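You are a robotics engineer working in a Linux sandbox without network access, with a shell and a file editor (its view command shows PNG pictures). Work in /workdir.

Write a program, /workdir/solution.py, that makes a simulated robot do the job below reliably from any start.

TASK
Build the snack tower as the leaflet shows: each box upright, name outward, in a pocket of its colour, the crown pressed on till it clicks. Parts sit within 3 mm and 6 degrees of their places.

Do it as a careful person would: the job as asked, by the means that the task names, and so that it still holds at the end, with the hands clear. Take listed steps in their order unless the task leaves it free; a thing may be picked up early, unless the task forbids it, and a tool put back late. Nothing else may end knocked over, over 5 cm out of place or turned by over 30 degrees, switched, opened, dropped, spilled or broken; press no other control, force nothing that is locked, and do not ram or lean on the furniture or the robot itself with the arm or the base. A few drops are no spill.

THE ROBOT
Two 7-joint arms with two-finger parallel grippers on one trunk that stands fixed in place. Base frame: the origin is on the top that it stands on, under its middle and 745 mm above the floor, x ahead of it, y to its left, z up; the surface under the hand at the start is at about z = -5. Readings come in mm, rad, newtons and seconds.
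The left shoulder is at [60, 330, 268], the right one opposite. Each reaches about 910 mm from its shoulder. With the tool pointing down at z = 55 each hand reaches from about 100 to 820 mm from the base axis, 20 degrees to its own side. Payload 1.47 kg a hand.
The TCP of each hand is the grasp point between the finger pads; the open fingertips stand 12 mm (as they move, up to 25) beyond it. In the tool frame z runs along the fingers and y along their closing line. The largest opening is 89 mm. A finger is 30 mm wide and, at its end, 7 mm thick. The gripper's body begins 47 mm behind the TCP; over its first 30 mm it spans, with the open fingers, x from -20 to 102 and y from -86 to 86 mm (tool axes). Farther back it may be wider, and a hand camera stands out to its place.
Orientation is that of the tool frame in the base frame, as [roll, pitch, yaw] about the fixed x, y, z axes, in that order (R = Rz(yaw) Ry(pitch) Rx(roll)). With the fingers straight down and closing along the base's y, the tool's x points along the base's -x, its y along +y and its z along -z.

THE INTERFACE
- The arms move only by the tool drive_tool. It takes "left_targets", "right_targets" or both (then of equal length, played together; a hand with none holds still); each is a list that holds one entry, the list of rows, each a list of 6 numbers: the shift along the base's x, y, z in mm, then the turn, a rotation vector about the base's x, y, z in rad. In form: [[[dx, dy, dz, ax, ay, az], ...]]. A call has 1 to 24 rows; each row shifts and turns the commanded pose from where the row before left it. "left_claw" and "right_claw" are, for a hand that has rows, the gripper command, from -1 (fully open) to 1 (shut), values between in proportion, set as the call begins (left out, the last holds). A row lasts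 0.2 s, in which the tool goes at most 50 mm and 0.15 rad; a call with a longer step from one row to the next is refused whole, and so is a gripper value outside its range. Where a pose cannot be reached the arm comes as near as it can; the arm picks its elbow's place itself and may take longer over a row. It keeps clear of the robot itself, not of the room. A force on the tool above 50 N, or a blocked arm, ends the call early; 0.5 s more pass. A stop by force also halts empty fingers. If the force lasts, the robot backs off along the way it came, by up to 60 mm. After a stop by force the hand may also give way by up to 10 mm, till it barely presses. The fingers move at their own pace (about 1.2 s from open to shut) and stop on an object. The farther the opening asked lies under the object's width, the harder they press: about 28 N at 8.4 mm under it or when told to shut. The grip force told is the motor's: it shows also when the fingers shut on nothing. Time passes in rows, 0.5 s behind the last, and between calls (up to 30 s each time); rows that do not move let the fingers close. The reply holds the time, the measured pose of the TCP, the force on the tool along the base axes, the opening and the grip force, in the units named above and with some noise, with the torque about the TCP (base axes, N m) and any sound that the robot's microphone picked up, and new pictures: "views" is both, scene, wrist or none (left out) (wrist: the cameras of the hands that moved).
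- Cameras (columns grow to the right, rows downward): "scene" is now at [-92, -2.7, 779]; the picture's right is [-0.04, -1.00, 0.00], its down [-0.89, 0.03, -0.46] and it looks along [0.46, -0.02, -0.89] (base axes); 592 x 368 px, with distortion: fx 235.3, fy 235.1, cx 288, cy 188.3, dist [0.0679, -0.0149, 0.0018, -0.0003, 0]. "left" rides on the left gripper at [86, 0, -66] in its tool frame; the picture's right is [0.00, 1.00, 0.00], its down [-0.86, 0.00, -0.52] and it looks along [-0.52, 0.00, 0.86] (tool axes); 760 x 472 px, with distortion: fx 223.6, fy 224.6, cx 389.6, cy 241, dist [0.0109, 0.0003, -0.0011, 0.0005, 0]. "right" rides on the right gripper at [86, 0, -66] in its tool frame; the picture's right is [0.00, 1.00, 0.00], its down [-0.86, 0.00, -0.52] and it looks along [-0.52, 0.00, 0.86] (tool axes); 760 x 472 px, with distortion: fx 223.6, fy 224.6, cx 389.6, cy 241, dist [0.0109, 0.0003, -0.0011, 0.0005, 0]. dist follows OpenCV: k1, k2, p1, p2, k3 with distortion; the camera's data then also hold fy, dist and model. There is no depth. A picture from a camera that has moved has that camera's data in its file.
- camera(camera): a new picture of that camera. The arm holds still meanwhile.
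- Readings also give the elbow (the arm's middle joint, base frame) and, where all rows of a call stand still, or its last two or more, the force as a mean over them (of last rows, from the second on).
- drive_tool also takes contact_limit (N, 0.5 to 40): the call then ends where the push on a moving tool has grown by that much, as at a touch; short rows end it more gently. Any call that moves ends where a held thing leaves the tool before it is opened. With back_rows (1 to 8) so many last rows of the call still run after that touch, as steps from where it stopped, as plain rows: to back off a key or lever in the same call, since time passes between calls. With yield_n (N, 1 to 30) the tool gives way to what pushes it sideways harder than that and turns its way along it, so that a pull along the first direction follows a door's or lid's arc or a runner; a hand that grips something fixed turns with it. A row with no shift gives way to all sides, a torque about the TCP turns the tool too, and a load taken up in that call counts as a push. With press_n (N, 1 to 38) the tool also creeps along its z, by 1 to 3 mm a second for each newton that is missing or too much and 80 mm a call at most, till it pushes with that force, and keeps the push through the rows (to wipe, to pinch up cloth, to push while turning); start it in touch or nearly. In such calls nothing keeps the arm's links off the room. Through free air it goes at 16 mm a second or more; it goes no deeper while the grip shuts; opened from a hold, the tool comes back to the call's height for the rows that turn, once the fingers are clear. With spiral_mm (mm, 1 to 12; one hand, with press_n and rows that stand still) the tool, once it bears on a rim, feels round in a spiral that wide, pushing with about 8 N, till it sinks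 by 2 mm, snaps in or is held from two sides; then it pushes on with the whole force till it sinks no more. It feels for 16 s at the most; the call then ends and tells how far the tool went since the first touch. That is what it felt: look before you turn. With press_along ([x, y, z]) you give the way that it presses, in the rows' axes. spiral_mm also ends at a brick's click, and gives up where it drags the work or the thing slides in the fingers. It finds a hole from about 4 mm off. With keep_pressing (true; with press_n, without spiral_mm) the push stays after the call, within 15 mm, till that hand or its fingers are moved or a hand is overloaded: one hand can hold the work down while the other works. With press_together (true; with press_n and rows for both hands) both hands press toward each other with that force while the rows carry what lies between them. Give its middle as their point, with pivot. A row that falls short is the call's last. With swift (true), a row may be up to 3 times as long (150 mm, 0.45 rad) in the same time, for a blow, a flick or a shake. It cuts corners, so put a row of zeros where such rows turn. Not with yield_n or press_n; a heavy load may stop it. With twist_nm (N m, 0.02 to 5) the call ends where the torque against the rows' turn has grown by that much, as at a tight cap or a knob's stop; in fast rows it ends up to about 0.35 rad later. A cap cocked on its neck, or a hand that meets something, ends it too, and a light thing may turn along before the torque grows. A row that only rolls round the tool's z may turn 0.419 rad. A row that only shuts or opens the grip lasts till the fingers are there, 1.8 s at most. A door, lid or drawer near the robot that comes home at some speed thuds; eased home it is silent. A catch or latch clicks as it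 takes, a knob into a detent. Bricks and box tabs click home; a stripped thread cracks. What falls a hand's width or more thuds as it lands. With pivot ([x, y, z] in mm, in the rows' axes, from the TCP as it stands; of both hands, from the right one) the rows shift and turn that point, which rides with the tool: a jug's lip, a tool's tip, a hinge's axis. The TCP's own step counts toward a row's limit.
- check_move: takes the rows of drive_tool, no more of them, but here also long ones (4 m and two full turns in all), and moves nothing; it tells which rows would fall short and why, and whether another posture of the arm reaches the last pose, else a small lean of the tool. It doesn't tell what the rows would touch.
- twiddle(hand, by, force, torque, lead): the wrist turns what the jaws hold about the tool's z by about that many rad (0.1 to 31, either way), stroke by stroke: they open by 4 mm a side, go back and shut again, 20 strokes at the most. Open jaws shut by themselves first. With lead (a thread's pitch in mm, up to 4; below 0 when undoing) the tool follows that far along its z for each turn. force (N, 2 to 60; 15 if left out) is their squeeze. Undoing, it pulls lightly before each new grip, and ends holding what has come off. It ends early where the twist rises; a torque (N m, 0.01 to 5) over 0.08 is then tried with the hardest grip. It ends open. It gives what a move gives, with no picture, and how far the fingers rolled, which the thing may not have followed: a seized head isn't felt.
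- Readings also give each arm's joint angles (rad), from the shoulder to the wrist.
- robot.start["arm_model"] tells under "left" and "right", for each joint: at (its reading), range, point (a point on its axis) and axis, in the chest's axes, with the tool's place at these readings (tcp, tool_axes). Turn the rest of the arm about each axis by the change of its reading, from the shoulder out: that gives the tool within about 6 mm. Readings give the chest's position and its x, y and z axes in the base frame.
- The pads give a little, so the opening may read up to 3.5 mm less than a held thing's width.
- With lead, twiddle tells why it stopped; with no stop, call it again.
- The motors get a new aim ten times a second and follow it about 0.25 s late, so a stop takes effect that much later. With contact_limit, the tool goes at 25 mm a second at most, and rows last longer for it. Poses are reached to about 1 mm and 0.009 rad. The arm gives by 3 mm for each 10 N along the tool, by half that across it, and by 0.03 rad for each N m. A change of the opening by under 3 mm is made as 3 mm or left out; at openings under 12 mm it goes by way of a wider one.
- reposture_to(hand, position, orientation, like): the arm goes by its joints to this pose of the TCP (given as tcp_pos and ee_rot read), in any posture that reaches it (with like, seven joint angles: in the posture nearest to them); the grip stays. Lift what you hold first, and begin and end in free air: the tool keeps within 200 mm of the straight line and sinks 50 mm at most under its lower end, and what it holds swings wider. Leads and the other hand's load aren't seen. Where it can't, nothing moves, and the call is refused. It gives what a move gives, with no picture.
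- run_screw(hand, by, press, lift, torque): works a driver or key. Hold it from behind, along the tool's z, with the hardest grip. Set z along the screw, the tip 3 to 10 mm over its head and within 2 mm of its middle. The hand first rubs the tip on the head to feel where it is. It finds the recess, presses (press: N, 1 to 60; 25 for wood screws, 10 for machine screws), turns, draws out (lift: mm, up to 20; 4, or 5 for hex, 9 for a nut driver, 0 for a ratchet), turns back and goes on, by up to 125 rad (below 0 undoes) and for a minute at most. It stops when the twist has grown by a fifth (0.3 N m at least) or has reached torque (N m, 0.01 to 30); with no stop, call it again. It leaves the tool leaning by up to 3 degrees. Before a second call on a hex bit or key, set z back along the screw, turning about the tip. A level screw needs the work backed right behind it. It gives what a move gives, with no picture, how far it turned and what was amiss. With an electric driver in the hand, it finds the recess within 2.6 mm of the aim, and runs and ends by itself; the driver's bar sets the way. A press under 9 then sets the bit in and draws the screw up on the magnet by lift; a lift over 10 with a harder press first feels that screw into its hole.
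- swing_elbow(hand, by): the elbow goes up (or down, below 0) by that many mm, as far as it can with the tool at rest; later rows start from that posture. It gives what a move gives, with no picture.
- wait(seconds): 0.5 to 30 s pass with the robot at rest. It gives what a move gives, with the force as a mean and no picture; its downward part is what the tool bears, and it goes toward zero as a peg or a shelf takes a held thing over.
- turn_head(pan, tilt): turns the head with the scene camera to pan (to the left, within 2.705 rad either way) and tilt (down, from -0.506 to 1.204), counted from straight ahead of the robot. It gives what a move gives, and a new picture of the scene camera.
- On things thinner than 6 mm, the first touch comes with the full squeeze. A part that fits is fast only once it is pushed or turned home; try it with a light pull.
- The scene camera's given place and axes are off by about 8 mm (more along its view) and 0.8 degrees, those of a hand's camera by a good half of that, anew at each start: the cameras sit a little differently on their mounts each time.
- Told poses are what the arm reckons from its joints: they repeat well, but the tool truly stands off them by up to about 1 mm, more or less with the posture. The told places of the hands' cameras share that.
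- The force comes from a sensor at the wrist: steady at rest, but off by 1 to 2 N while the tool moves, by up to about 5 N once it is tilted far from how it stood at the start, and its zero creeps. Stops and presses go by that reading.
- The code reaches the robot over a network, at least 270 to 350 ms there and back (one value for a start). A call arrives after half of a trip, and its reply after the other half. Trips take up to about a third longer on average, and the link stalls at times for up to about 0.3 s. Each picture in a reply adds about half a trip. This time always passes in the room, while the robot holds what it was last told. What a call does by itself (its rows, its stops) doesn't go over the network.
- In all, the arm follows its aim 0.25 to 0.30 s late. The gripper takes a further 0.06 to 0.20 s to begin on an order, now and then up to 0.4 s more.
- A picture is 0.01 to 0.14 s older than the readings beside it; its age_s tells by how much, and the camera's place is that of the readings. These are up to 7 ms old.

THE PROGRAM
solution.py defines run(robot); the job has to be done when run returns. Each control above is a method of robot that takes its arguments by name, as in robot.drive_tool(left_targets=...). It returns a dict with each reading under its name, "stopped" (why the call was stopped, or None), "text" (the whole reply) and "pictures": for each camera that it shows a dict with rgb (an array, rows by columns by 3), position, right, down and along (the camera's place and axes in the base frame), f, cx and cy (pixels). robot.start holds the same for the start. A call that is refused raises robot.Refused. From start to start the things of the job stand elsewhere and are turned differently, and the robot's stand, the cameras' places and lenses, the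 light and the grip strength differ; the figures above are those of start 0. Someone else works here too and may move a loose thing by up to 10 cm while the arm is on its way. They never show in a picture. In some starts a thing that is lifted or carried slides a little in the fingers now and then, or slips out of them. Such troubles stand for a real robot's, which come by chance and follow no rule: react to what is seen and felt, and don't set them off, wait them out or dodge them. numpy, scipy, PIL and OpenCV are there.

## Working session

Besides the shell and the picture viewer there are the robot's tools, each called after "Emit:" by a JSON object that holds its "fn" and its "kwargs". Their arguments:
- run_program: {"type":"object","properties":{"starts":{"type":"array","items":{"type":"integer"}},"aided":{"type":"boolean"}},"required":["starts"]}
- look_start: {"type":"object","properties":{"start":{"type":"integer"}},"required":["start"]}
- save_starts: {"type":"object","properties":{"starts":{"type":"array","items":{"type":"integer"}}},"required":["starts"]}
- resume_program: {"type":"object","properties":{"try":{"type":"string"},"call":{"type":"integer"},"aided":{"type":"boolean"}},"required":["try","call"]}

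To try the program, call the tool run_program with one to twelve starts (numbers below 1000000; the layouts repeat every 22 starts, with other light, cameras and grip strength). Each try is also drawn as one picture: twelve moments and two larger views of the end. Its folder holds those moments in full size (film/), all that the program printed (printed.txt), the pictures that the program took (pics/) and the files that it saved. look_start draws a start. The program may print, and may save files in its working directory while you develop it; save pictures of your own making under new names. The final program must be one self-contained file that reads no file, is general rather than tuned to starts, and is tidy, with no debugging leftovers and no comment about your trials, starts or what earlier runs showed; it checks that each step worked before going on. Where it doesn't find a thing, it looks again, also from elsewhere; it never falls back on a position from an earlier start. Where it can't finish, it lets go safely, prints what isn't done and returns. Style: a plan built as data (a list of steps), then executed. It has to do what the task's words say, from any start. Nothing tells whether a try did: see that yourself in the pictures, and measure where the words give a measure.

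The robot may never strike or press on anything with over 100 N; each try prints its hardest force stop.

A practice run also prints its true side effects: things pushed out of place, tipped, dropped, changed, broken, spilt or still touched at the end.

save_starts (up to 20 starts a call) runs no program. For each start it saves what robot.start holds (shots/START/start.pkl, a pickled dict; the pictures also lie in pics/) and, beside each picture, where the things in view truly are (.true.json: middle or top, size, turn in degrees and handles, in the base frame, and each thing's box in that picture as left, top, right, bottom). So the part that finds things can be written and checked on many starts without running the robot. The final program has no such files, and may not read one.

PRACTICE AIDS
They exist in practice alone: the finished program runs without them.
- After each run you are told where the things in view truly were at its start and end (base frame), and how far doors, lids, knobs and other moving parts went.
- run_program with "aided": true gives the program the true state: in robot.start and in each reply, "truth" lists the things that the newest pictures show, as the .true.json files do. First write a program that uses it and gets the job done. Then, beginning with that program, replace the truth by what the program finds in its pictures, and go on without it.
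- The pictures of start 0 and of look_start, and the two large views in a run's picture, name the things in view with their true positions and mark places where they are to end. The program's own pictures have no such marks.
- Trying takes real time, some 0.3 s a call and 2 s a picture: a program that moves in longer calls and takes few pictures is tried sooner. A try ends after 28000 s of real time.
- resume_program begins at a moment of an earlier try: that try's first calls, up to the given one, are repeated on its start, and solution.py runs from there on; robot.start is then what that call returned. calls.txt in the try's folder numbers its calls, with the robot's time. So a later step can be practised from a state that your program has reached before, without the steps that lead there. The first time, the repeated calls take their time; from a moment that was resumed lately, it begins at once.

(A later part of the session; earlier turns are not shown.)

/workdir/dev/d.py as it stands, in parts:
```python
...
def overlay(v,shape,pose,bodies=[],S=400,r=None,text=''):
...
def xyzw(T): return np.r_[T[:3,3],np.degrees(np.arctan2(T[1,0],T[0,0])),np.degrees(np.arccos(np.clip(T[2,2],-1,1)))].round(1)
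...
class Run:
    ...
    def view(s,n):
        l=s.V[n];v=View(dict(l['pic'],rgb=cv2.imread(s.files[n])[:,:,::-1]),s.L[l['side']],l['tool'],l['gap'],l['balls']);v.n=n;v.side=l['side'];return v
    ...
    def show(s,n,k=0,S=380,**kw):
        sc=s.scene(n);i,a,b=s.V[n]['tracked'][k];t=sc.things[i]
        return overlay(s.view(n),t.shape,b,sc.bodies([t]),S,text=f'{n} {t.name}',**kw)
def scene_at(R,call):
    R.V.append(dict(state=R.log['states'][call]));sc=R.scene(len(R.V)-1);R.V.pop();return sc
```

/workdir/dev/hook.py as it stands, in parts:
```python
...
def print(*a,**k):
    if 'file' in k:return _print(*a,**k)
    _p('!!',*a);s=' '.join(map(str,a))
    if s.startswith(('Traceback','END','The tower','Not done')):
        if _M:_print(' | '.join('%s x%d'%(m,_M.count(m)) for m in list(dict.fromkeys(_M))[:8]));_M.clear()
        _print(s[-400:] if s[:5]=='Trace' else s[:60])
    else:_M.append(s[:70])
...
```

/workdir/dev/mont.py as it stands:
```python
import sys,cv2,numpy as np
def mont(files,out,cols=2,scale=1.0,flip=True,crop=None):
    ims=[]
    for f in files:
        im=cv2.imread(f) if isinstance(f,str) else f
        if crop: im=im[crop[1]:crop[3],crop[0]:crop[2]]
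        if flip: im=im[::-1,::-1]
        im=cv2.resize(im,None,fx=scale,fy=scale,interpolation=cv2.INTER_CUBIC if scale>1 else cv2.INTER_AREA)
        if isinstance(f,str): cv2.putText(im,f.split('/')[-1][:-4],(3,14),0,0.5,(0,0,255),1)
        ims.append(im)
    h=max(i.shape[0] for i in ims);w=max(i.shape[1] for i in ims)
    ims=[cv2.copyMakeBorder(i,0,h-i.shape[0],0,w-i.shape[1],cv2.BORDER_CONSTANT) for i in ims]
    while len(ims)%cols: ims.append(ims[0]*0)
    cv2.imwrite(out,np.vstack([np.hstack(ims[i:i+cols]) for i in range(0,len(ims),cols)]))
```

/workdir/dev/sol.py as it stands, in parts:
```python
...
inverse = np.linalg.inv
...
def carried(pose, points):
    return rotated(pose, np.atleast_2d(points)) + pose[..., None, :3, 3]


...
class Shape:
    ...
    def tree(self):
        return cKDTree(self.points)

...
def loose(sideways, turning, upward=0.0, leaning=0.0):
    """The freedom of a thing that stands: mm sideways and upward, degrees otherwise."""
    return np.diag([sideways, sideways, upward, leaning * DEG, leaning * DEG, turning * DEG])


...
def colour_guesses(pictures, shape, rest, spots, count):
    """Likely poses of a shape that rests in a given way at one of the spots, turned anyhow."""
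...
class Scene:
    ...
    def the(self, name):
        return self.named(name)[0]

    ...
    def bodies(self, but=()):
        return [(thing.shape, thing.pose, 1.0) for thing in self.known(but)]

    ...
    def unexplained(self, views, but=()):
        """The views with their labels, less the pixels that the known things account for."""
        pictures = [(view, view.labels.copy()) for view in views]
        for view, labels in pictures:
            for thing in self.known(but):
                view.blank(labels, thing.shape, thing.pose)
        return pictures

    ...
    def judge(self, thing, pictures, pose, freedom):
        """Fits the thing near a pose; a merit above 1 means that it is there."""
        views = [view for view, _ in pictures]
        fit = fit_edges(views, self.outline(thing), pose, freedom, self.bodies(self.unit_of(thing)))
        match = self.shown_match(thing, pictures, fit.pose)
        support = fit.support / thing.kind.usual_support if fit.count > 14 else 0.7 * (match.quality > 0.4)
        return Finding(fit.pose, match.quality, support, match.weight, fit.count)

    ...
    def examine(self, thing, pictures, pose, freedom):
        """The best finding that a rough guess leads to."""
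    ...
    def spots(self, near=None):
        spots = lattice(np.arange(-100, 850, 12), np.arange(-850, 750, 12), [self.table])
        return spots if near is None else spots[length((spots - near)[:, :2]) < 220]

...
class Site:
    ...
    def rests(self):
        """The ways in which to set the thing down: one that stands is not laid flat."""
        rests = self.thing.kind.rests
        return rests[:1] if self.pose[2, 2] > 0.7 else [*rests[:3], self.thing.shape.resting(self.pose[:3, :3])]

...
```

View /tmp/a.png

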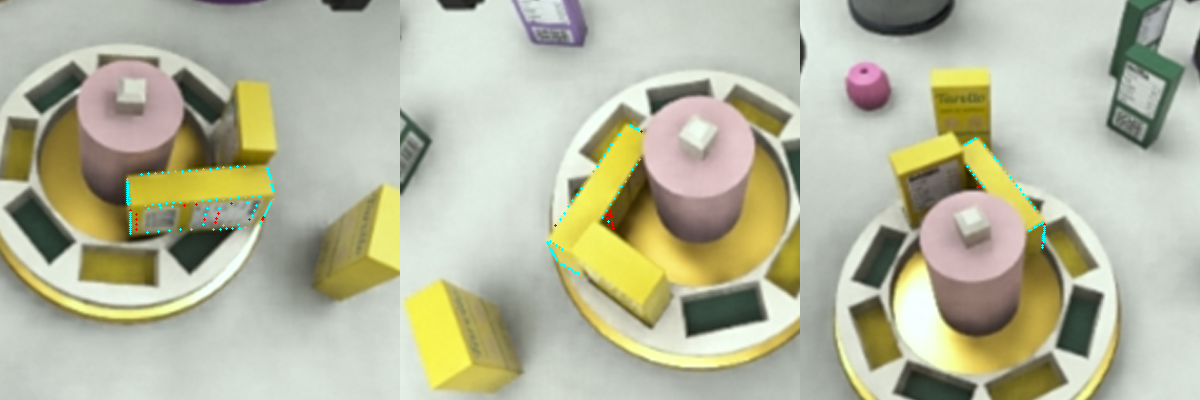

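```bash
cd /workdir/dev && cat mcb.py; echo ----; cat mc.py; echo ---; cat ed.py; sed -n 1,110p ../src/20_shapes.py
```

```text
from d import *
sys.argv=['',0];from mc import attempt
BAD=pickle.load(open('/tmp/bad1.pkl','rb'))+pickle.load(open('/tmp/bad2.pkl','rb'))
def case(c):
    n,si,k,P,S=c;sc=scene_of(n)
    for x,p,s in zip(sc.things,P,S):
        x.pose=p
        if s:x.seat=Seat(PLAN[s[0]],s[1]);x.parent=sc.the(x.seat.step.on)
    return sc,PLAN[si],sc.things[k]
def desc(m):
    if m is None:return 'None'
    ln=lambda s:round(np.degrees(np.arccos(-s.tool[2,2].clip(-1,1))));i=[g is m.grip for g in m.source.grips].index(True)
    return '%s %s%s c%.0f w%d g%d lean %d/%d room %.1f/%.1f'%(m.source.thing.name[:7],m.side[0],'' if m.goal.seat else ' RELAY',m.cost,m.grip.width,m.grip.cost,ln(m.pick),ln(m.place),m.source.entry(i)[0],m.goal.entry(i)[0])
----
# Monte Carlo of dropped parts: is there a way to the seat?
from d import *
rng=np.random.default_rng(int(sys.argv[1]));bad=[]
def attempt(sc,st,t):
    pl=Planner(sc);o='';keep=[(x,x.pose) for x in sc.things]
    for k in range(5):
        m=pl.next_move([t],sc.free_seats(st))
        if m is None:o+='X';break
        o+='S' if m.goal.seat else 'p' if m.grip.width==0 else 'r' if m.source.thing is t else 'c'
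        if m.goal.seat:break
        sc.move(m.source.thing,m.goal.pose)
    for x,p in keep:x.pose=p
    return o
if __name__=='__main__':
 for n in map(int,sys.argv[2:]):
    sc=scene_of(n);pl=Planner(sc);b=sc.the('base');m=pl.base_shift();o=[];t0=time.time()
    if m:sc.move(b,m.goal.pose)
    sc.move(b,pl.base_front())
    for si,st in enumerate(PLAN):
        if st.action!='fit':continue
        th=sc.named(st.part);rng.shuffle(th)
        for t in th:
            if t is th[-1] and 'hoop' not in t.name:
                src=t.pose[:3,3].copy();obs=cKDTree(np.r_[sc.points([t]),TRUNK.data[TRUNK.data[:,2]<60],sc.clutter.data][:,:2]);way=unit((b.pose[:3,3]-src)*(1,1,0))
                for k in range(300):
                    p=src+way*rng.uniform(30,200)+rng.normal(0,45,3);p[2]=sc.table
                    P=frame(p,turn(2,rng.uniform(0,7)))@t.kind.rests[rng.integers(1,min(3,len(t.kind.rests)))]
                    if t.name in('drum','crown','tier'):P=P@spin(rng.uniform(0,7))
                    if obs.query(carried(P,t.shape.points)[:,:2])[0].min()>3:break
                t.pose=P;r=attempt(sc,st,t);o.append(t.name[:6]+':'+r)
                if r[-1]!='S':bad.append((n,si,sc.things.index(t),[x.pose for x in sc.things],[x.seat and (PLAN.index(x.seat.step),x.seat.turned) for x in sc.things]));o[-1]+='(col%d tow%d)'%(column_distance(p),length(p-b.pose[:3,3]))
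            seat=sc.free_seats(st)[0];sc.move(t,sc.seat_pose(seat));t.parent=sc.the(st.on);t.seat=seat
    print(n,round(time.time()-t0),' '.join(o),flush=True);pickle.dump(bad,open(f'/tmp/bad{sys.argv[1]}.pkl','wb'))
---
def sub(p,*pairs):
    """pairs: old,new ; old may be (from,upto) marks"""
    p=p if p[0]=='/' else '/workdir/src/'+p;s=open(p).read()
    for a,b in zip(pairs[::2],pairs[1::2]):
        if isinstance(a,tuple):
            i=s.index(a[0]);j=s.index(a[1],i+1) if a[1] else len(s);s=s[:i]+b+s[j:]
        else:
            assert s.count(a)==1,(a,s.count(a));s=s.replace(a,b)
    open(p,'w').write(s)

# ---------------------------------------------------------------- shapes of the parts

(UNSEEN, PALE, OTHER, YELLOW, GREEN, LILAC, VIOLET, PINK, MAGENTA, WOOD, GLARE,
 GOLD, STRAW, LABEL, BARE, ANY) = range(16)


class Shape:
    """A rigid thing as coloured patches, edges and the solids that hide what is behind it.

    A patch is its middle, its area vector and its colour.  An edge point is its place, its
    direction and two normals, if any: of a surface that must be seen edge-on for it to be an
    outline, and of one that must face away.
    """

    def __init__(self, pitch=5):
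        self.pitch = pitch
        self.patches, self.edges = np.zeros((0, 7)), np.zeros((0, 12))
        self.blocks, self.rounds = [], []

    def add_patches(self, points, areas, colour):
        areas = np.broadcast_to(areas, points.shape)
        self.patches = np.r_[self.patches, np.c_[points, areas, np.full(len(points), colour)]]

    def add_edges(self, points, ways, edge_on=0, averted=0):
        self.edges = np.r_[self.edges, np.hstack(np.broadcast_arrays(points, ways, edge_on, averted))]

    def line(self, start, end, pitch=4):
        way = np.subtract(end, start)
        self.add_edges(start + (0.08 + 0.84 * spread(length(way), pitch))[:, None] * way, unit(way))

    def circle(self, radius, height, wall=0, grazing=0.0):
        """With wall 1 or -1 it counts only where the wall outside or inside it faces away,
        or is seen from above at less than the grazing angle."""
        axes = turn(2, 2 * np.pi * spread(10 * np.sqrt(radius), 1))
        self.add_edges(radius * axes[..., 0] + height * Z, axes[..., 1],
                       averted=wall * axes[..., 0] - grazing * Z)

    def rectangle(self, middle, u, v, pitch=4):
        corners = middle + np.array([u + v, v - u, -u - v, u - v])
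        for k in range(4):
            self.line(corners[k - 1], corners[k], pitch)

    def face(self, middle, u, v, colour):
        """A flat patchwork with half sides u and v that faces along u x v."""
        steps = 2 * lattice(*(spread(2 * length(half), self.pitch) for half in (u, v))) - 1
        self.add_patches(middle + steps @ [u, v], 4 * np.cross(u, v) / len(steps), colour)

    def block(self, low, high, colour, edged=True):
        middle, half = np.add(low, high) / 2, np.diag(np.subtract(high, low) / 2)
        self.blocks.append((low, high))
        for k in range(3):
            u, v, w = half[k - 2], half[k - 1], half[k]
            self.face(middle + w, u, v, colour)
            self.face(middle - w, v, u, colour)
            for corner in (u + v, v - u, -u - v, u - v) if edged else ():
                self.line(middle + corner - w, middle + corner + w, np.sqrt(length(w) / 2))

    def lathe(self, profile, colour):
        """A surface of revolution; its profile (radius, height) runs from foot to top."""
        for (r0, z0), (r1, z1) in zip(profile, profile[1:]):
            fractions = spread(np.hypot(r1 - r0, z1 - z0), self.pitch)
            for fraction in fractions:
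                radius, height = r0 + fraction * (r1 - r0), z0 + fraction * (z1 - z0)
                out = turn(2, 2 * np.pi * spread(2 * np.pi * radius, self.pitch))[..., 0]
                share = 2 * np.pi * radius / len(out) / len(fractions)
                self.add_patches(radius * out + height * Z,
                                 share * ((z1 - z0) * out - (r1 - r0) * Z), colour)

    def rod(self, radius, foot, top, colour):
        self.lathe([(radius, foot), (radius, top)], colour)
        self.rounds.append((radius, foot, top, False))
        out = turn(2, 2 * np.pi * spread(72, 1))[..., 0]
        for height in foot + (top - foot) * spread(top - foot, self.pitch):
            self.add_edges(radius * out + height * Z, Z, edge_on=out)

    @cached_property
    def points(self):
        return self.patches[self.patches[:, 6] != BARE, :3]

    @cached_property
    def tree(self):
        return cKDTree(self.points)

    @cached_property
    def beads(self):
        """Some of the points, as balls of no size."""
        points = CHANCE.permutation(self.points)[:200]
        return np.c_[points, np.zeros(len(points))]

    def resting(self, rotation):
        """The pose, so turned, in which the shape rests on the origin."""
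        points = self.points @ rotation.T
        return frame(-np.r_[points[:, :2].mean(0), points[:, 2].min()], rotation)

    def edges_along(self, way):
        """The shape with only those edges that run one way."""
        shape = copy(self)
        shape.edges = self.edges[abs(self.edges[:, 3:6] @ way) > 0.9]
        return shape

    def hides(self, points, eye, grown):
        """Which points the solids, grown by so much, hide from the eye (all in own frame)."""
        rays = eye - points + 1e-7
        hidden = np.zeros(len(points), bool)
        for low, high in self.blocks:
            a, b = (np.subtract(low, grown) - points) / rays, (np.add(high, grown) - points) / rays
            near, far = np.minimum(a, b).max(1), np.maximum(a, b).min(1)
            hidden |= np.maximum(near, 0) < np.minimum(far, 1)
        flat = (rays[:, :2] ** 2).sum(1)
```

```bash
cd /workdir && for s in 46 49; do echo ====== $s; grep -E "^MOVE|DROP|^!!|SEARCH|call [0-9]+ (drive|repo)|REFUSED" runs/029_start$s/trace.txt | head -24 | cut -c1-200; done
```

```text
====== 46
   SEARCH drum [21, 22, 23, 24, 25, 26, 27, 28] (array([351. ,  25.7,  -6.2]), 'up', [0.0, 0.0, 1.0], None, True)
MOVE call 69 t185 purple box right RELAY c0 w18 g0 lean 0/0 [363.7 -98.8  -6.3] [116.  110.   -4.9]
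MOVE call 88 t240 yellow box left RELAY c0 w18 g0 lean 0/0 [272.9 -83.   -6.3] [128.  -94.   -4.9]
   DROP call 103 yellow box [220.5 -93.  109.9] [-19.9  -2.1   0.2]
   call 104 drive_tool None thud
!! fit drum: the yellow box slipped out of the hand
   SEARCH yellow box [36, 37, 38] (array([221.8, -95. ,   2.3]), 'up', [-0.0, 1.0, -0.0], None, np.True_)
!! fit drum: no hand can get at the part
   SEARCH drum [39, 40, 41] (array([351.5,  25.9,  -6.2]), 'up', [0.0, 0.0, 1.0], None, True)
!! fit drum: no hand can get at the part
   SEARCH drum [42, 43, 44] (array([351.7,  25.8,  -6.2]), 'up', [0.0, 0.0, 1.0], None, True)
!! fit drum: no hand can get at the part
   SEARCH drum [45, 46, 47] (array([352.1,  25.7,  -6.2]), 'up', [0.0, 0.0, 1.0], None, True)
!! fit drum: no hand can get at the part
   SEARCH drum [48, 49, 50] (array([351.7,  26.1,  -6.2]), 'up', [0.0, 0.0, 1.0], None, True)
!! fit drum: no hand can get at the part
   SEARCH drum [51, 52, 53] (array([351.6,  25.9,  -6.2]), 'up', [0.0, 0.0, 1.0], None, True)
!! fit drum: no hand can get at the part
   SEARCH drum [54, 55, 56] (array([351.8,  25.8,  -6.2]), 'up', [0.0, 0.0, 1.0], None, True)
!! fit drum: no hand can get at the part
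   SEARCH drum [57, 58, 59] (array([351.8,  25.9,  -6.2]), 'up', [0.0, 0.0, 1.0], None, True)
!! fit drum: no hand can get at the part
   SEARCH drum [60, 61, 62] (array([351.6,  25.4,  -6.2]), 'up', [0.0, 0.0, 1.0], None, True)
!! fit drum: no hand can get at the part
====== 49
MOVE call 46 t128 drum right 0 c1 w56 g0 lean 0/0 [ 466.2 -352.5   -3.6] [ 325.8 -403.     9.8]
   DROP call 59 drum [ 446.1 -363.7  118.6] [-17.5  -8.6   4.6]
   call 60 drive_tool None thud
!! fit drum: the drum slipped out of the hand
   SEARCH drum [22, 23, 24] (array([ 448.3, -368.4,   23.6]), 'up', [-0.03, 1.0, 0.01], None, True)
MOVE call 67 t184 drum right RELAY c1 w56 g0 lean 13/15 [ 448.3 -368.4   24.4] [ 277.4 -610.    25.8]
MOVE call 86 t242 drum right 0 c9 w56 g0 lean 45/45 [ 276.2 -603.9   24.6] [ 325.8 -403.     9.8]
!! fit drum: the right hand did not get where it was sent
MOVE call 120 t338 drum right 270 c9 w56 g0 lean 45/45 [ 277.  -602.2   25.4] [ 326.  -404.1    9.7]
   call 137 drive_tool stopped in row 3 (right hand): it sank and bears again, or is held from two sides; the commanded pose is now the measured one None
   call 142 drive_tool stopped in row 3 (right hand): it sank and bears again, or is held from two sides; the commanded pose is now the measured one None
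   call 152 drive_tool stopped in row 3 (right hand): it sank and bears again, or is held from two sides; the commanded pose is now the measured one None
!! fit drum: the right hand did not get where it was sent
MOVE call 188 t563 drum right 0 c9 w56 g0 lean 45/45 [ 278.3 -603.4   25.2] [ 324.1 -411.1    9.9]
   call 240 drive_tool stopped in row 3 (right hand): it sank and bears again, or is held from two sides; the commanded pose is now the measured one None
!! fit drum: the base is no longer where it was
MOVE call 259 t809 drum right 0 c9 w56 g0 lean 45/45 [ 279.1 -602.4   24.8] [ 323.1 -426.7    9.8]
!! fit drum: the right hand did not get where it was sent
MOVE call 295 t908 drum right 270 c9 w56 g0 lean 45/45 [ 279.8 -603.1   24.7] [ 324.8 -429.1    9.6]
!! fit drum: the base is no longer where it was
MOVE call 357 t1103 drum right 0 c9 w56 g0 lean 45/45 [ 279.9 -603.7   24.4] [ 317.5 -445.8   10. ]
!! fit drum: the right hand did not get where it was sent
MOVE call 391 t1199 drum right 270 c11 w56 g0 lean 33/60 [ 280.8 -601.7   25.2] [ 317.7 -443.2    9.5]
   call 407 drive_tool stopped in row 3 (right hand): it sank and bears again, or is held from two sides; the commanded pose is now the measured one None
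```

```bash
cd /workdir/dev && export OMP_NUM_THREADS=1 && cat > t71.py <<'E'
from d import *
ims=[]
for r,ns in (('029_start50',(125,)),('029_start53',(157,160)),('029_start55',(110,115))):
    R=Run(r)
    for n in ns: ims.append(R.show(n,0,300))
cv2.imwrite('/tmp/a.png',np.hstack(ims))
E
python t71.py
```

```text
(no output)
```

View /tmp/a.png

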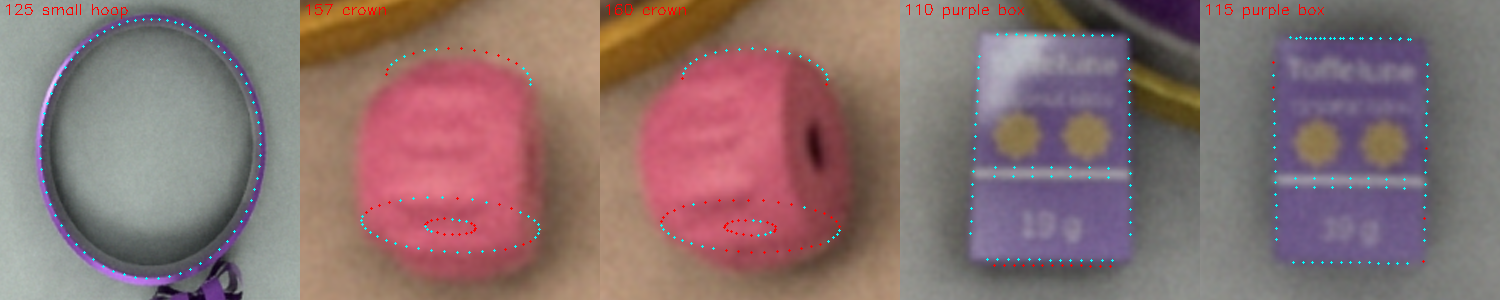

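```bash
cd /workdir/dev && export OMP_NUM_THREADS=1 && head -12 ../runs/029_start46/trace.txt | cut -c1-200; cat > t72.py <<'E'
from d import *
R=Run('029_start46')
for n in (0,4,8,12,15,20,28):
    print(n,[(x['centre'],x.get('yaw')) for x in (R.V[n]['truth'] or []) if 'drum' in x['name']])
sc=scene_at(R,69);t=sc.the('drum');P=t.pose
print('clutter near',(t.shape.tree.query(carried(inverse(P),sc.clutter.data))[0]<25).sum())
V=[R.view(n) for n in range(0,16,2)]
t.pose=None
pics=sc.unexplained(V)
print(sc.judge(t,pics,P,loose(2,3))[1:])
for k in range(3):
  for g in colour_guesses(pics,t.shape,t.kind.rests[0],sc.spots(),4):
    f=sc.examine(t,pics,g,loose(2,3));print(xyzw(g),xyzw(f.pose),np.round(f[1:],2),round(f.merit,2))
cv2.imwrite('/tmp/a.png',np.hstack([overlay(v,t.shape,P,sc.bodies([t]),190,50) for v in V]))
E
python t72.py; sed -n '/MOVE call 86/,/MOVE call 188/p' ../runs/029_start49/trace.txt | cut -c1-170 | head -70
```

```text
STEP call 0 t0 survey table
   POSTURE 45 [-0.93, -0.03, 0.53, 1.06, 0.46, 2.23, 0.02] [-1.18, -0.04, 0.76, 1.06, 0.48, 2.24, 0.01]
STEP call 51 t129 stand base
   track base [27] OK m1.30 q0.43 s1.04 w5263 n299 [-0.1  0.  -0.  -0.  -0.  -0. ]
   SEARCH drum [21, 22, 23, 24, 25, 26, 27, 28] (array([351. ,  25.7,  -6.2]), 'up', [0.0, 0.0, 1.0], None, True)
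STEP call 69 t185 fit drum
MOVE call 69 t185 purple box right RELAY c0 w18 g0 lean 0/0 [363.7 -98.8  -6.3] [116.  110.   -4.9]
   track purple box [29] OK m1.91 q1.13 s1.23 w948 n88 [ 0.1  0.2  0.2 -0.   0.  -0.9]
   track purple box [30] OK m1.93 q1.12 s1.26 w1074 n86 [ 0.  -0.2  0.2 -0.   0.   0.6]
   feel (5,) False [ 0.4 -0.1  0.1  0.1  0.2 -0.1] [ 0.5 -0.3  0.4]
   held gap 17.6 F 13.0 [-0.2  0.   0.1  0.   0.   0. ]
   track purple box [31] OK m2.09 q1.39 s1.31 w964 n24 [ 0.1 -0.  -0.3 -0.   0.2 -0. ]
0 [([352.0, 26.0, 41.0], -148.0)]
4 [([352.0, 26.0, 41.0], -148.0)]
8 [([352.0, 26.0, 41.0], -148.0)]
12 [([352.0, 26.0, 41.0], -148.0)]
15 [([352.0, 26.0, 41.0], -148.0)]
20 [([352.0, 26.0, 41.0], -148.0)]
28 [([352.0, 26.0, 41.0], -148.0)]
clutter near 547
(np.float64(0.4074548611692092), np.float64(0.9772540216708776), np.float64(7274.541346656743), 1587)
[ 216.5  353.    -6.2 -158.4    0. ] [ 218.1  352.2   -6.2 -158.9    0. ] [   0.26    0.42 4068.01  993.  ] 0.58
[350.4  28.4  -6.2 -50.1   0. ] [351.   25.7  -6.2  29.5   0. ] [   0.36    0.98 7918.57 1602.  ] 1.19
[350.9  28.1  -6.2 157.7   0. ] [ 351.    25.6   -6.2 -150.3    0. ] [   0.44    0.98 7373.27 1589.  ] 1.24
[266.  326.3  -6.2  58.8   0. ] [265.8 327.9  -6.2  57.5   0. ] [  -0.08    0.25 4227.89  938.  ] 0.21
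[221.2 352.3  -6.2 -91.9   0. ] [221.6 354.4  -6.2 -91.2   0. ] [   0.2     0.42 3985.08  969.  ] 0.54
[351.6  26.9  -6.2 102.    0. ] [351.   25.7  -6.2 120.3   0. ] [   0.44    0.98 7244.12 1587.  ] 1.24
[273.6 359.8  -6.2  -3.2   0. ] [270.5 363.   -6.2   3.6   0. ] [   0.12    0.42 3957.17  873.  ] 0.5
[354.4  32.1  -6.2  78.7   0. ] [351.   25.6  -6.2 120.4   0. ] [   0.37    0.98 7938.73 1587.  ] 1.2
[351.8  28.8  -6.2  69.4   0. ] [351.   25.6  -6.2 119.8   0. ] [   0.4     0.98 7518.58 1587.  ] 1.22
[276.6 359.3  -6.2 -89.3   0. ] [277.4 363.8  -6.2 -82.5   0. ] [   0.21    0.45 3866.21  878.  ] 0.57
[210.  357.8  -6.2 110.7   0. ] [211.3 358.9  -6.2 111.1   0. ] [   0.24    0.44 3971.79  987.  ] 0.59
[270.7 355.3  -6.2  82.9   0. ] [270.4 355.6  -6.2  84.    0. ] [   0.27    0.41 3917.7   881.  ] 0.57
MOVE call 86 t242 drum right 0 c9 w56 g0 lean 45/45 [ 276.2 -603.9   24.6] [ 325.8 -403.     9.8]
   track drum [30] OK m1.42 q0.70 s1.00 w4377 n102 [ 0.1  0.4 -0.6 -0.3  0.   0.3]
   track drum [31] OK m1.45 q0.87 s0.93 w3843 n111 [ 0.  -0.1  0.2  0.4  0.  -0.4]
   feel (5,) False [ 0.2 -0.7 -0.3 -0.2  0.  -0.3] [ 1.5  1.9 -3.4]
   held gap 55.4 F 26.6 [ 0.2  0.  -0.2  0.   0.   0. ]
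   track drum [32] OK m1.75 q1.16 s1.05 w2365 n103 [-0.6 -0.1  1.   0.2 -0.1 -0.1]
   track base [32] OK m1.40 q0.46 s1.13 w7179 n192 [ 0.   0.2 -0.  -0.   0.  -0. ]
   feel (5,) False [-1.4 -0.2  0.6  0.   0.1  0.2] [ 2.1  1.5 -3.5]
   track drum [33] OK m1.75 q1.16 s1.06 w3223 n94 [ 0.1 -0.1 -0.6  0.2  0.1 -0.1]
   track base [33] OK m1.39 q0.78 s0.92 w7397 n225 [ 0.  -0.1 -0.3  0.  -0.   0. ]
   feel (1.2, 3) True [-0.  -0.4  2.5  0.3 -0.2  0.1] [ 2.2  1.9 -3.2]
   SPIRAL 103 ['the right tool went since the first touch: [-4.0, -0.3, -0.6]']
   track drum [34] OK m1.76 q1.16 s1.06 w3200 n95 [ 2.8 -0.6 -2.5  0.2  2.7 -0.6]
   track base [34] OK m1.44 q0.83 s0.94 w6391 n226 [0.1 0.9 0.3 0.1 0.  0.1]
   feel (1.2, 3) True [-0.8  2.2  3.8  0.1  0.1  0. ] [ 2.   1.4 -4. ]
   SPIRAL 108 ['the right tool went since the first touch: [-3.7, -1.6, -0.8]']
!! fit drum: the right hand did not get where it was sent
   track drum [35] OK m1.53 q0.95 s0.96 w3447 n93 [-0.1  0.3 -0.8  0.2  0.5  0.5]
   feel (5,) False [ 0.7 -0.  -0.6 -0.2 -0.5 -0.3] [ 1.7  1.9 -3.7]
   track drum [36] OK m1.50 q0.88 s0.97 w3220 n93 [ 0.   0.4  0.3  0.1 -0.1  0.4]
   feel (2, 4) True [ 0.1 -0.   3.9  0.1  0.   0.1] [ 1.6  2.2 -2.7]
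   track drum [37] OK m1.65 q1.12 s0.98 w4069 n101 [-0.1  1.5 -0.6  0.6  0.  -0.7]
MOVE call 120 t338 drum right 270 c9 w56 g0 lean 45/45 [ 277.  -602.2   25.4] [ 326.  -404.1    9.7]
   track drum [38] OK m1.67 q1.11 s1.00 w3880 n102 [-0.2  0.1  0.4 -1.4 -0.   1.4]
   track drum [39] OK m1.61 q1.09 s0.95 w3965 n110 [ 0.2 -0.4  0.   1.3 -0.  -1.3]
   feel (5,) False [ 0.2  0.4  0.   0.3 -0.2 -0.1] [ 1.6  1.9 -3. ]
   held gap 55.1 F 26.9 [ 0.2  0.  -0.1  0.   0.   0. ]
   track drum [40] OK m1.66 q1.16 s0.96 w3177 n96 [-0.4 -0.7  1.1  0.3 -0.4 -0.9]
   track base [40] OK m1.73 q0.98 s1.14 w7036 n189 [ 1.1  0.7 -1.4  0.2  0.   0.2]
   feel (5,) False [ 0.2  0.2 -0.3  0.4  0.1 -0.2] [-1.   0.1 -2. ]
   track drum [41] OK m1.72 q1.17 s1.02 w3171 n97 [ 0.1  0.1  0.1  0.1 -0.   0.1]
   track base [41] OK m1.43 q0.88 s0.90 w7001 n227 [ 0.4  0.1 -0.1  0.  -0.   0. ]
   feel (1.2, 3) True [ 0.2  0.6  2.5 -0.2  0.1 -0.3] [-1.5  0.1 -2.1]
   call 137 drive_tool stopped in row 3 (right hand): it sank and bears again, or is held from two sides; the commanded pose is now the measured one None
   SPIRAL 137 ['the right tool went since the first touch: [-1.8, -1.5, -0.3]', 'stopped in row 3 (right hand): it sank and bears again, or is held from two sides; the co
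   track drum [42] OK m1.70 q1.16 s1.00 w3163 n96 [-0.  -0.1 -0.2  0.1  0.3  0. ]
   track base [42] OK m1.44 q0.87 s0.92 w7081 n228 [-0.   0.4 -0.4 -0.   0.  -0. ]
   feel (1.2, 3) True [ 0.  -0.1  1.7  0.3  0.1  0. ] [-1.  -0.3 -1.5]
   call 142 drive_tool stopped in row 3 (right hand): it sank and bears again, or is held from two sides; the commanded pose is now the measured one None
   SPIRAL 142 ['the right tool went since the first touch: [-2.3, -1.3, -0.1]', 'stopped in row 3 (right hand): it sank and bears again, or is held from two sides; the co
   track drum [43] OK m1.68 q1.16 s0.98 w3175 n95 [-0.1  0.3 -0.3  0.   0.2  0.4]
   track base [43] OK m1.34 q0.73 s0.90 w6877 n225 [ 0.1  0.4 -0.3  0.1 -0.   0.1]
   feel (1.2, 3) True [-0.   0.7  2.5  0.1 -0.1 -0.1] [-1.   0.4 -1.7]
   SPIRAL 147 ['the right tool went since the first touch: [0.9, 2.9, -1.4]']
   track drum [44] OK m1.71 q1.16 s1.01 w3211 n88 [ 0.6  0.7 -1.   0.   1.1  0.9]
   track base [44] OK m1.33 q0.70 s0.91 w6788 n228 [0.2 0.5 0.1 0.1 0.  0.1]
   feel (1.2, 3) True [ 1.1  0.1  2.8 -0.1  0.3 -0.2] [-1.  -0.3 -2.1]
   call 152 drive_tool stopped in row 3 (right hand): it sank and bears again, or is held from two sides; the commanded pose is now the measured one None
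   SPIRAL 152 ['the right tool went since the first touch: [-0.9, -4.2, -0.9]', 'stopped in row 3 (right hand): it sank and bears again, or is held from two sides; the co
   track drum [45] OK m1.66 q1.17 s0.96 w3220 n94 [-1.4 -0.5  0.6  0.4 -1.7 -0.5]
   track base [45] OK m1.31 q0.65 s0.92 w7611 n228 [ 0.5  0.  -0.7  0.1  0.   0.1]
   feel (1.2, 3) True [ 0.2  0.7  2.6 -0.2 -0.4 -0. ] [ 0.6 -0.3 -1.5]
   SPIRAL 157 ['the right tool went since the first touch: [2.5, -0.6, -1.0]']
   track drum [46] OK m1.68 q1.16 s0.98 w3542 n95 [ 1.5  0.3 -1.7  0.1  2.5  0.3]
   track base [46] OK m1.50 q0.98 s0.91 w7419 n227 [ 2.4  0.2 -1.8  0.3  0.   0.3]
   feel (1.2, 3) True [ 4.9 -0.4  4.4 -0.1  0.2  0.3] [-1.4  0.2 -1.8]
   SPIRAL 162 ['the right tool went since the first touch: [-8.0, -0.8, -2.0]']
   track drum [47] OK m1.67 q1.17 s0.97 w3340 n92 [-0.1 -0.3  0.   0.1 -0.2 -0.2]
   track base [47] OK m1.31 q0.67 s0.91 w6072 n229 [-0.1 -0.1 -0.2  0.  -0.   0. ]
   feel (1.2, 3) True [-3.2 -2.9  4.3 -0.   0.3  0.1] [-1.1  0.  -1.5]
   SPIRAL 167 ['the right tool went since the first touch: [5.7, 5.1, -3.3]']
   track drum [48] OK m1.70 q1.16 s1.00 w3147 n90 [ 1.4  0.1 -1.8  0.   2.4  0.3]
   track base [48] OK m1.23 q0.55 s0.89 w5989 n234 [-0.2 -0.5  0.4  0.1  0.   0.1]
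   feel (1.2, 3) True [ 4.  -3.   4.4 -0.1  0.   0.2] [-1.3  0.1 -1.6]
   SPIRAL 172 ['the right tool went since the first touch: [-4.2, 3.2, -3.0]']
   track drum [49] OK m1.77 q1.16 s1.07 w2826 n86 [ 1.3  0.1 -2.2  0.1  2.9  0.3]
   track base [49] OK m1.31 q0.70 s0.89 w6285 n226 [ 0.5  0.8 -0.6  0.1  0.   0.1]
   feel (1.2, 3) True [ 2.7 -3.5  3.7  0.3  0.2 -0.2] [-0.5  1.3 -1.8]
   SPIRAL 177 ['the right tool went since the first touch: [-5.8, 5.7, -2.2]']
!! fit drum: the right hand did not get where it was sent
```

View /tmp/a.png

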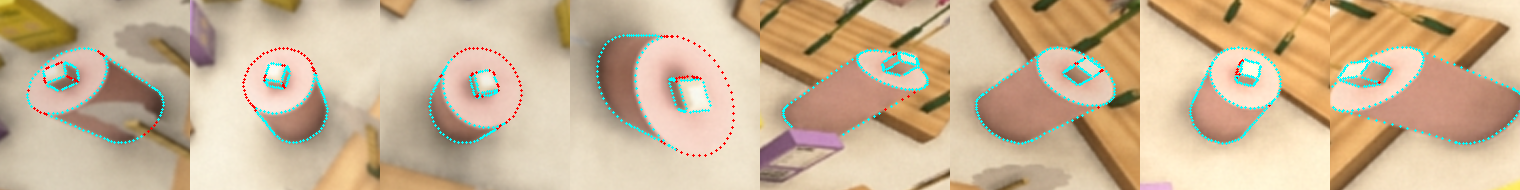

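```bash
cd /workdir && sed -n 1,225p src/30_views.py
```

```text
# ---------------------------------------------------------------- pictures

HUES = {WOOD: (24, 45, 0.18), YELLOW: (45, 85, 0.22), GREEN: (85, 175, 0.07),
        LILAC: (245, 280, 0.1), VIOLET: (280, 306, 0.1), PINK: (325, 378, 0.085),
        MAGENTA: (306, 340, 0.19)}


class Lens:
    """What is learnt about one hand camera: how it sits on its mount and what white looks like."""

    def __init__(self):
        self.error = np.zeros(6)
        self.mount = np.eye(4)
        self.white = np.ones(3, np.float32)

    def shift(self, step):
        self.error = self.error + step
        self.mount = nudged(np.eye(4), self.error)

    def balance(self, views):
        colours = np.concatenate([cv2.blur(view.rgb, (3, 3))[::4, ::4].reshape(-1, 3)
                                  for view in views]).astype(np.float32)
        colours = colours[(colours.max(1) < 248) & (colours.min(1) > 0.45 * np.percentile(colours, 90))]
        self.white = np.median(colours / colours[:, 1:2], 0)


class View:
    """One picture of a hand camera, with the hand and the arms as they stood."""

    def __init__(self, picture, lens, tool, gap, balls):
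        axes = np.array([picture[name] for name in ("right", "down", "along")], float).T
        self.told = frame(picture["position"], Rotation.from_matrix(axes).as_matrix())
        self.focal = np.array([picture["f"], picture.get("fy", picture["f"])], float)
        self.centre = np.array([picture["cx"], picture["cy"]]) - 0.5
        self.distortion = np.array(picture.get("dist", np.zeros(5)), float)
        self.rgb = np.ascontiguousarray(picture["rgb"], np.uint8)
        self.size = np.array(self.rgb.shape[1::-1])
        self.lens, self.tool, self.balls = lens, tool, balls
        self.gap, self.hand = gap, hand_shape(round(gap))

    @property
    def eye(self):
        return self.told @ self.lens.mount

    def project(self, points):
        """Pixels and depths of points."""
        eye = self.eye
        local = (points - eye[:3, 3]) @ eye[:3, :3]
        depth = np.maximum(local[..., 2], 1e-3)
        x, y = (local[..., 0] / depth).clip(-3, 3), (local[..., 1] / depth).clip(-3, 3)
        k1, k2, p1, p2, k3 = self.distortion
        square = np.minimum(x * x + y * y, 5)
        scale = 1 + square * (k1 + square * (k2 + square * k3)) + 2 * (p1 * y + p2 * x)
        bent = np.stack([x * scale + p2 * square, y * scale + p1 * square], -1)
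        return bent * self.focal + self.centre, depth

    def shows(self, points, bodies):
        """Which points are in the picture and hidden by neither the robot nor the bodies."""
        pixels, _ = self.project(points)
        shown = ((pixels > 6) & (pixels < self.size - 7)).all(1)
        eye = self.eye[:3, 3]
        rays, centres = points - eye, self.balls[:, :3] - eye
        ahead = np.clip(unit(rays) @ centres.T, 0, length(rays)[:, None])
        shown &= ((centres ** 2).sum(1) - 2 * ahead * (unit(rays) @ centres.T) + ahead ** 2
                  > self.balls[:, 3] ** 2).all(1)
        for shape, pose, grown in [(self.hand, self.tool, 0.7)] + bodies:
            if shown.any():
                back = inverse(pose)
                shown[shown] = ~shape.hides(carried(back, points[shown]), carried(back, eye), grown)
        return shown

    @cached_property
    def light(self):
        """The picture in proportion to the light, where a blurred edge keeps its place."""
        return self.rgb.astype(np.float32) ** 2 / 255

    @cached_property
    def labels(self):
        """The colour class of each pixel."""
        image = cv2.GaussianBlur(self.rgb.astype(np.float32), (0, 0), 0.8)
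        burnt = image > 251
        image /= self.lens.white
        image = np.where(burnt, image.max(2, keepdims=True), image)
        red, green, blue = cv2.split(np.log(image + 8))
        chroma, hue = cv2.cartToPolar(red - (green + blue) / 2, 0.866 * (green - blue),
                                      angleInDegrees=True)
        labels = np.where(chroma < 0.16, PALE, OTHER).astype(np.uint8)
        for label, (first, last, least) in HUES.items():
            labels[((hue - first) % 360 < last - first) & (chroma > least)] = label
        labels[burnt.any(2) & np.isin(labels, (PALE, OTHER, GREEN))] = GLARE
        columns, rows = self.size // 6
        pixels = lattice(spread(rows, 1), spread(columns, 1))[:, ::-1] * self.size
        rays = np.c_[(pixels - self.centre) / self.focal, np.ones(len(pixels))]
        sinking = np.maximum(-rotated(self.eye, rays)[:, 2], 0.3)
        shown = self.shows(carried(self.eye, rays * (0.8 * self.eye[2, 3] / sinking)[:, None]), [])
        return labels * cv2.resize(shown.reshape(rows, columns).astype(np.uint8), tuple(self.size))

    def read(self, image, points):
        """The values that an image of this view has at points."""
        pixels = (self.project(points)[0] + 0.5).astype(int).clip(0, self.size - 1)
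        return image[pixels[..., 1], pixels[..., 0]]

    def blank(self, labels, shape, pose):
        """Marks as unseen the pixels whose colour the shape accounts for."""
        pixels, depth = self.project(carried(pose, shape.patches[:, :3]))
        inside = ((pixels > 0) & (pixels < self.size - 1)).all(1)
        for colour in set(shape.patches[inside, 6].astype(int)) - {PALE, LABEL, BARE, ANY}:
            own = inside & (shape.patches[:, 6] == colour)
            brush = min(int((shape.pitch / 2 + 2) * self.focal[0] / depth[own].mean()), 20) + 2
            dots = np.rint(pixels[own]).astype(int)
            low, high = np.maximum(dots.min(0) - brush, 0), dots.max(0) + brush + 1
            window = labels[low[1]:high[1], low[0]:high[0]]
            cover = np.zeros_like(window)
            cover[tuple((dots - low).T[::-1])] = 1
            cover = cv2.dilate(cover, np.ones((2 * brush + 1,) * 2, np.uint8))
            window[(cover > 0) & (AGREEMENT[colour, window] > 0)] = UNSEEN


class EdgeSearch:
    """The steps in colour that lie across a shape's edges, near where a pose puts them."""

    def __init__(self, view, shape, pose, reach, bodies):
        eye = view.eye
        points = carried(pose, shape.edges[:, :3])
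        ways, edge_on, averted = (rotated(pose, shape.edges[:, k:k + 3]) for k in (3, 6, 9))
        sight = unit(points - eye[:3, 3])
        keep = abs((sight * edge_on).sum(1)) <= 0.044 * length(np.cross(sight, ways))
        keep &= (abs((sight * ways).sum(1)) < 0.97) & ((sight * averted).sum(1) >= 0)
        keep[keep] = view.shows(points[keep], [(shape, pose, -0.2)] + bodies)
        self.points, ways = points[keep], ways[keep]
        self.count = len(ways)
        if not self.count:
            return
        pixels, depth = view.project(self.points)
        motion = view.project(self.points[:, None] + 0.01 * np.eye(3))[0] - pixels[:, None]
        along = unit(np.einsum("ni,nij->nj", ways, motion))
        across = along[:, ::-1] * (-1, 1)
        self.slopes = 100 * np.einsum("nij,nj->ni", motion, across)
        self.half = int(np.clip(reach * view.focal[0] / np.median(depth), 2, 40) * 2) + 4
        offsets = np.arange(-self.half - 2, self.half + 3) / 2
        profile = 0
        for aside in (-1, 0, 1):
            track = (pixels + aside * along)[:, None] + offsets[:, None] * across[:, None]
            profile += cv2.remap(view.light, track.astype(np.float32), None, cv2.INTER_CUBIC,
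                                 borderMode=cv2.BORDER_REPLICATE) / 3
        profile = cv2.GaussianBlur(profile, (7, 1), 1.1)
        change = length(profile[:, 2:] - profile[:, :-2])
        before, here, after = change[:, :-2], change[:, 1:-1], change[:, 2:]
        contrast = here / (2 * profile[:, 2:-2].mean(2) + 20)
        self.strength = (here > before) * (here >= after) * ((contrast - 0.02) / 0.06).clip(0, 1)
        self.places = offsets[2:-2] + (after - before) / 4 / np.maximum(
            2 * here - before - after, 1e-3)
        self.pixels, self.across = pixels, across

    def jacobian(self, origin):
        """Pixels across each edge for a twist of the shape about the origin."""
        return np.c_[self.slopes, np.cross(self.points - origin, self.slopes)]

    def votes(self, shifts, blur):
        """How many edge points meet a step, for each row of shifts."""
        bell = np.exp(-0.5 * (np.arange(-12, 13) / 2 / blur) ** 2)
        wide = np.pad(self.strength, ((0, 0), (13, 13)))
        near = (np.lib.stride_tricks.sliding_window_view(wide, 25, 1) * bell).max(2)
        index = np.rint(2 * shifts + self.half + 1).clip(0, near.shape[1] - 1).astype(int)
        return near[np.arange(self.count), index].sum(-1)

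    def nearest(self, shift, blur):
        """Place and weight of the likeliest step for each edge point after a shift."""
        weights = self.strength * np.exp(-0.5 * ((self.places - shift[:, None]) / blur) ** 2)
        best = np.arange(self.count), weights.argmax(1)
        return self.places[best], weights[best]


Fit = namedtuple("Fit", "pose support count")


def fit_edges(views, shape, pose, freedom, bodies=()):
    """The pose that lays the shape's edges on those seen.

    The rows of freedom are the twists by which the pose may well be off.
    """
    freedom = freedom[length(freedom) > 0]
    corners = rotated(pose, shape.edges[::5, :3])[:, None]
    doubt = length(freedom[:, :3] + np.cross(freedom[:, 3:], corners)).max()
    total, support, count = np.zeros(len(freedom)), 0.0, 0
    for reach, scales in ((2.5 * doubt, (1, 0.6, 0.3, 0.15)), (2, ())):
        now = nudged(pose, total @ freedom)
        searches = [EdgeSearch(view, shape, now, reach, list(bodies)) for view in views]
        searches = [search for search in searches if search.count]
        count = sum(search.count for search in searches)
        if count < 8:
            return Fit(pose, 0.0, count)
        slopes = [search.jacobian(now[:3, 3]) @ freedom.T for search in searches]
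        best = 0 * total[None]
        for scale in scales:
            tries = np.r_[best, CHANCE.normal(CHANCE.choice(best, 700), scale)]
            votes = sum(search.votes(tries @ slope.T, np.clip(scale * search.half / 16, 0.7, 3))
                        for search, slope in zip(searches, slopes))
            best = tries[np.argsort(0.006 * (tries ** 2).sum(1) - votes / count)[:8]]
        step, matrix = best[0], np.concatenate(slopes)
        for blur in (1.5, 1.2, 1, 0.8, 0.8):
            places, weights = np.concatenate(
                [search.nearest(slope @ step, blur) for search, slope in zip(searches, slopes)], 1)
            weighted = matrix.T * weights
            step = np.linalg.solve(weighted @ matrix + np.eye(len(step)), weighted @ places - total)
        total, support = total + step, weights.mean()
    return Fit(nudged(pose, total @ freedom), support, count)


def loose(sideways, turning, upward=0.0, leaning=0.0):
    """The freedom of a thing that stands: mm sideways and upward, degrees otherwise."""
    return np.diag([sideways, sideways, upward, leaning * DEG, leaning * DEG, turning * DEG])


def free_about(pivot, shift, degrees):
    """The freedom of a thing that may lean any way about a point, given from its origin."""
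    return np.r_[shift * np.eye(3, 6), degrees * DEG * np.c_[np.cross(pivot, np.eye(3)), np.eye(3)]]


def play_in_hand(tool, pose, swivel):
    """The freedom of a thing between the fingers, where it may also swivel by some degrees."""
    axes, lever = tool[:3, :3].T, pose[:3, 3] - carried(tool, 15 * Z)
    twists = np.r_[np.c_[axes, 0 * axes], np.c_[np.cross(axes, lever), axes] * DEG]
    return twists * np.array([1.2, 0.1 * swivel, 1.5, 0.3 * swivel, 3, swivel])[:, None]
```

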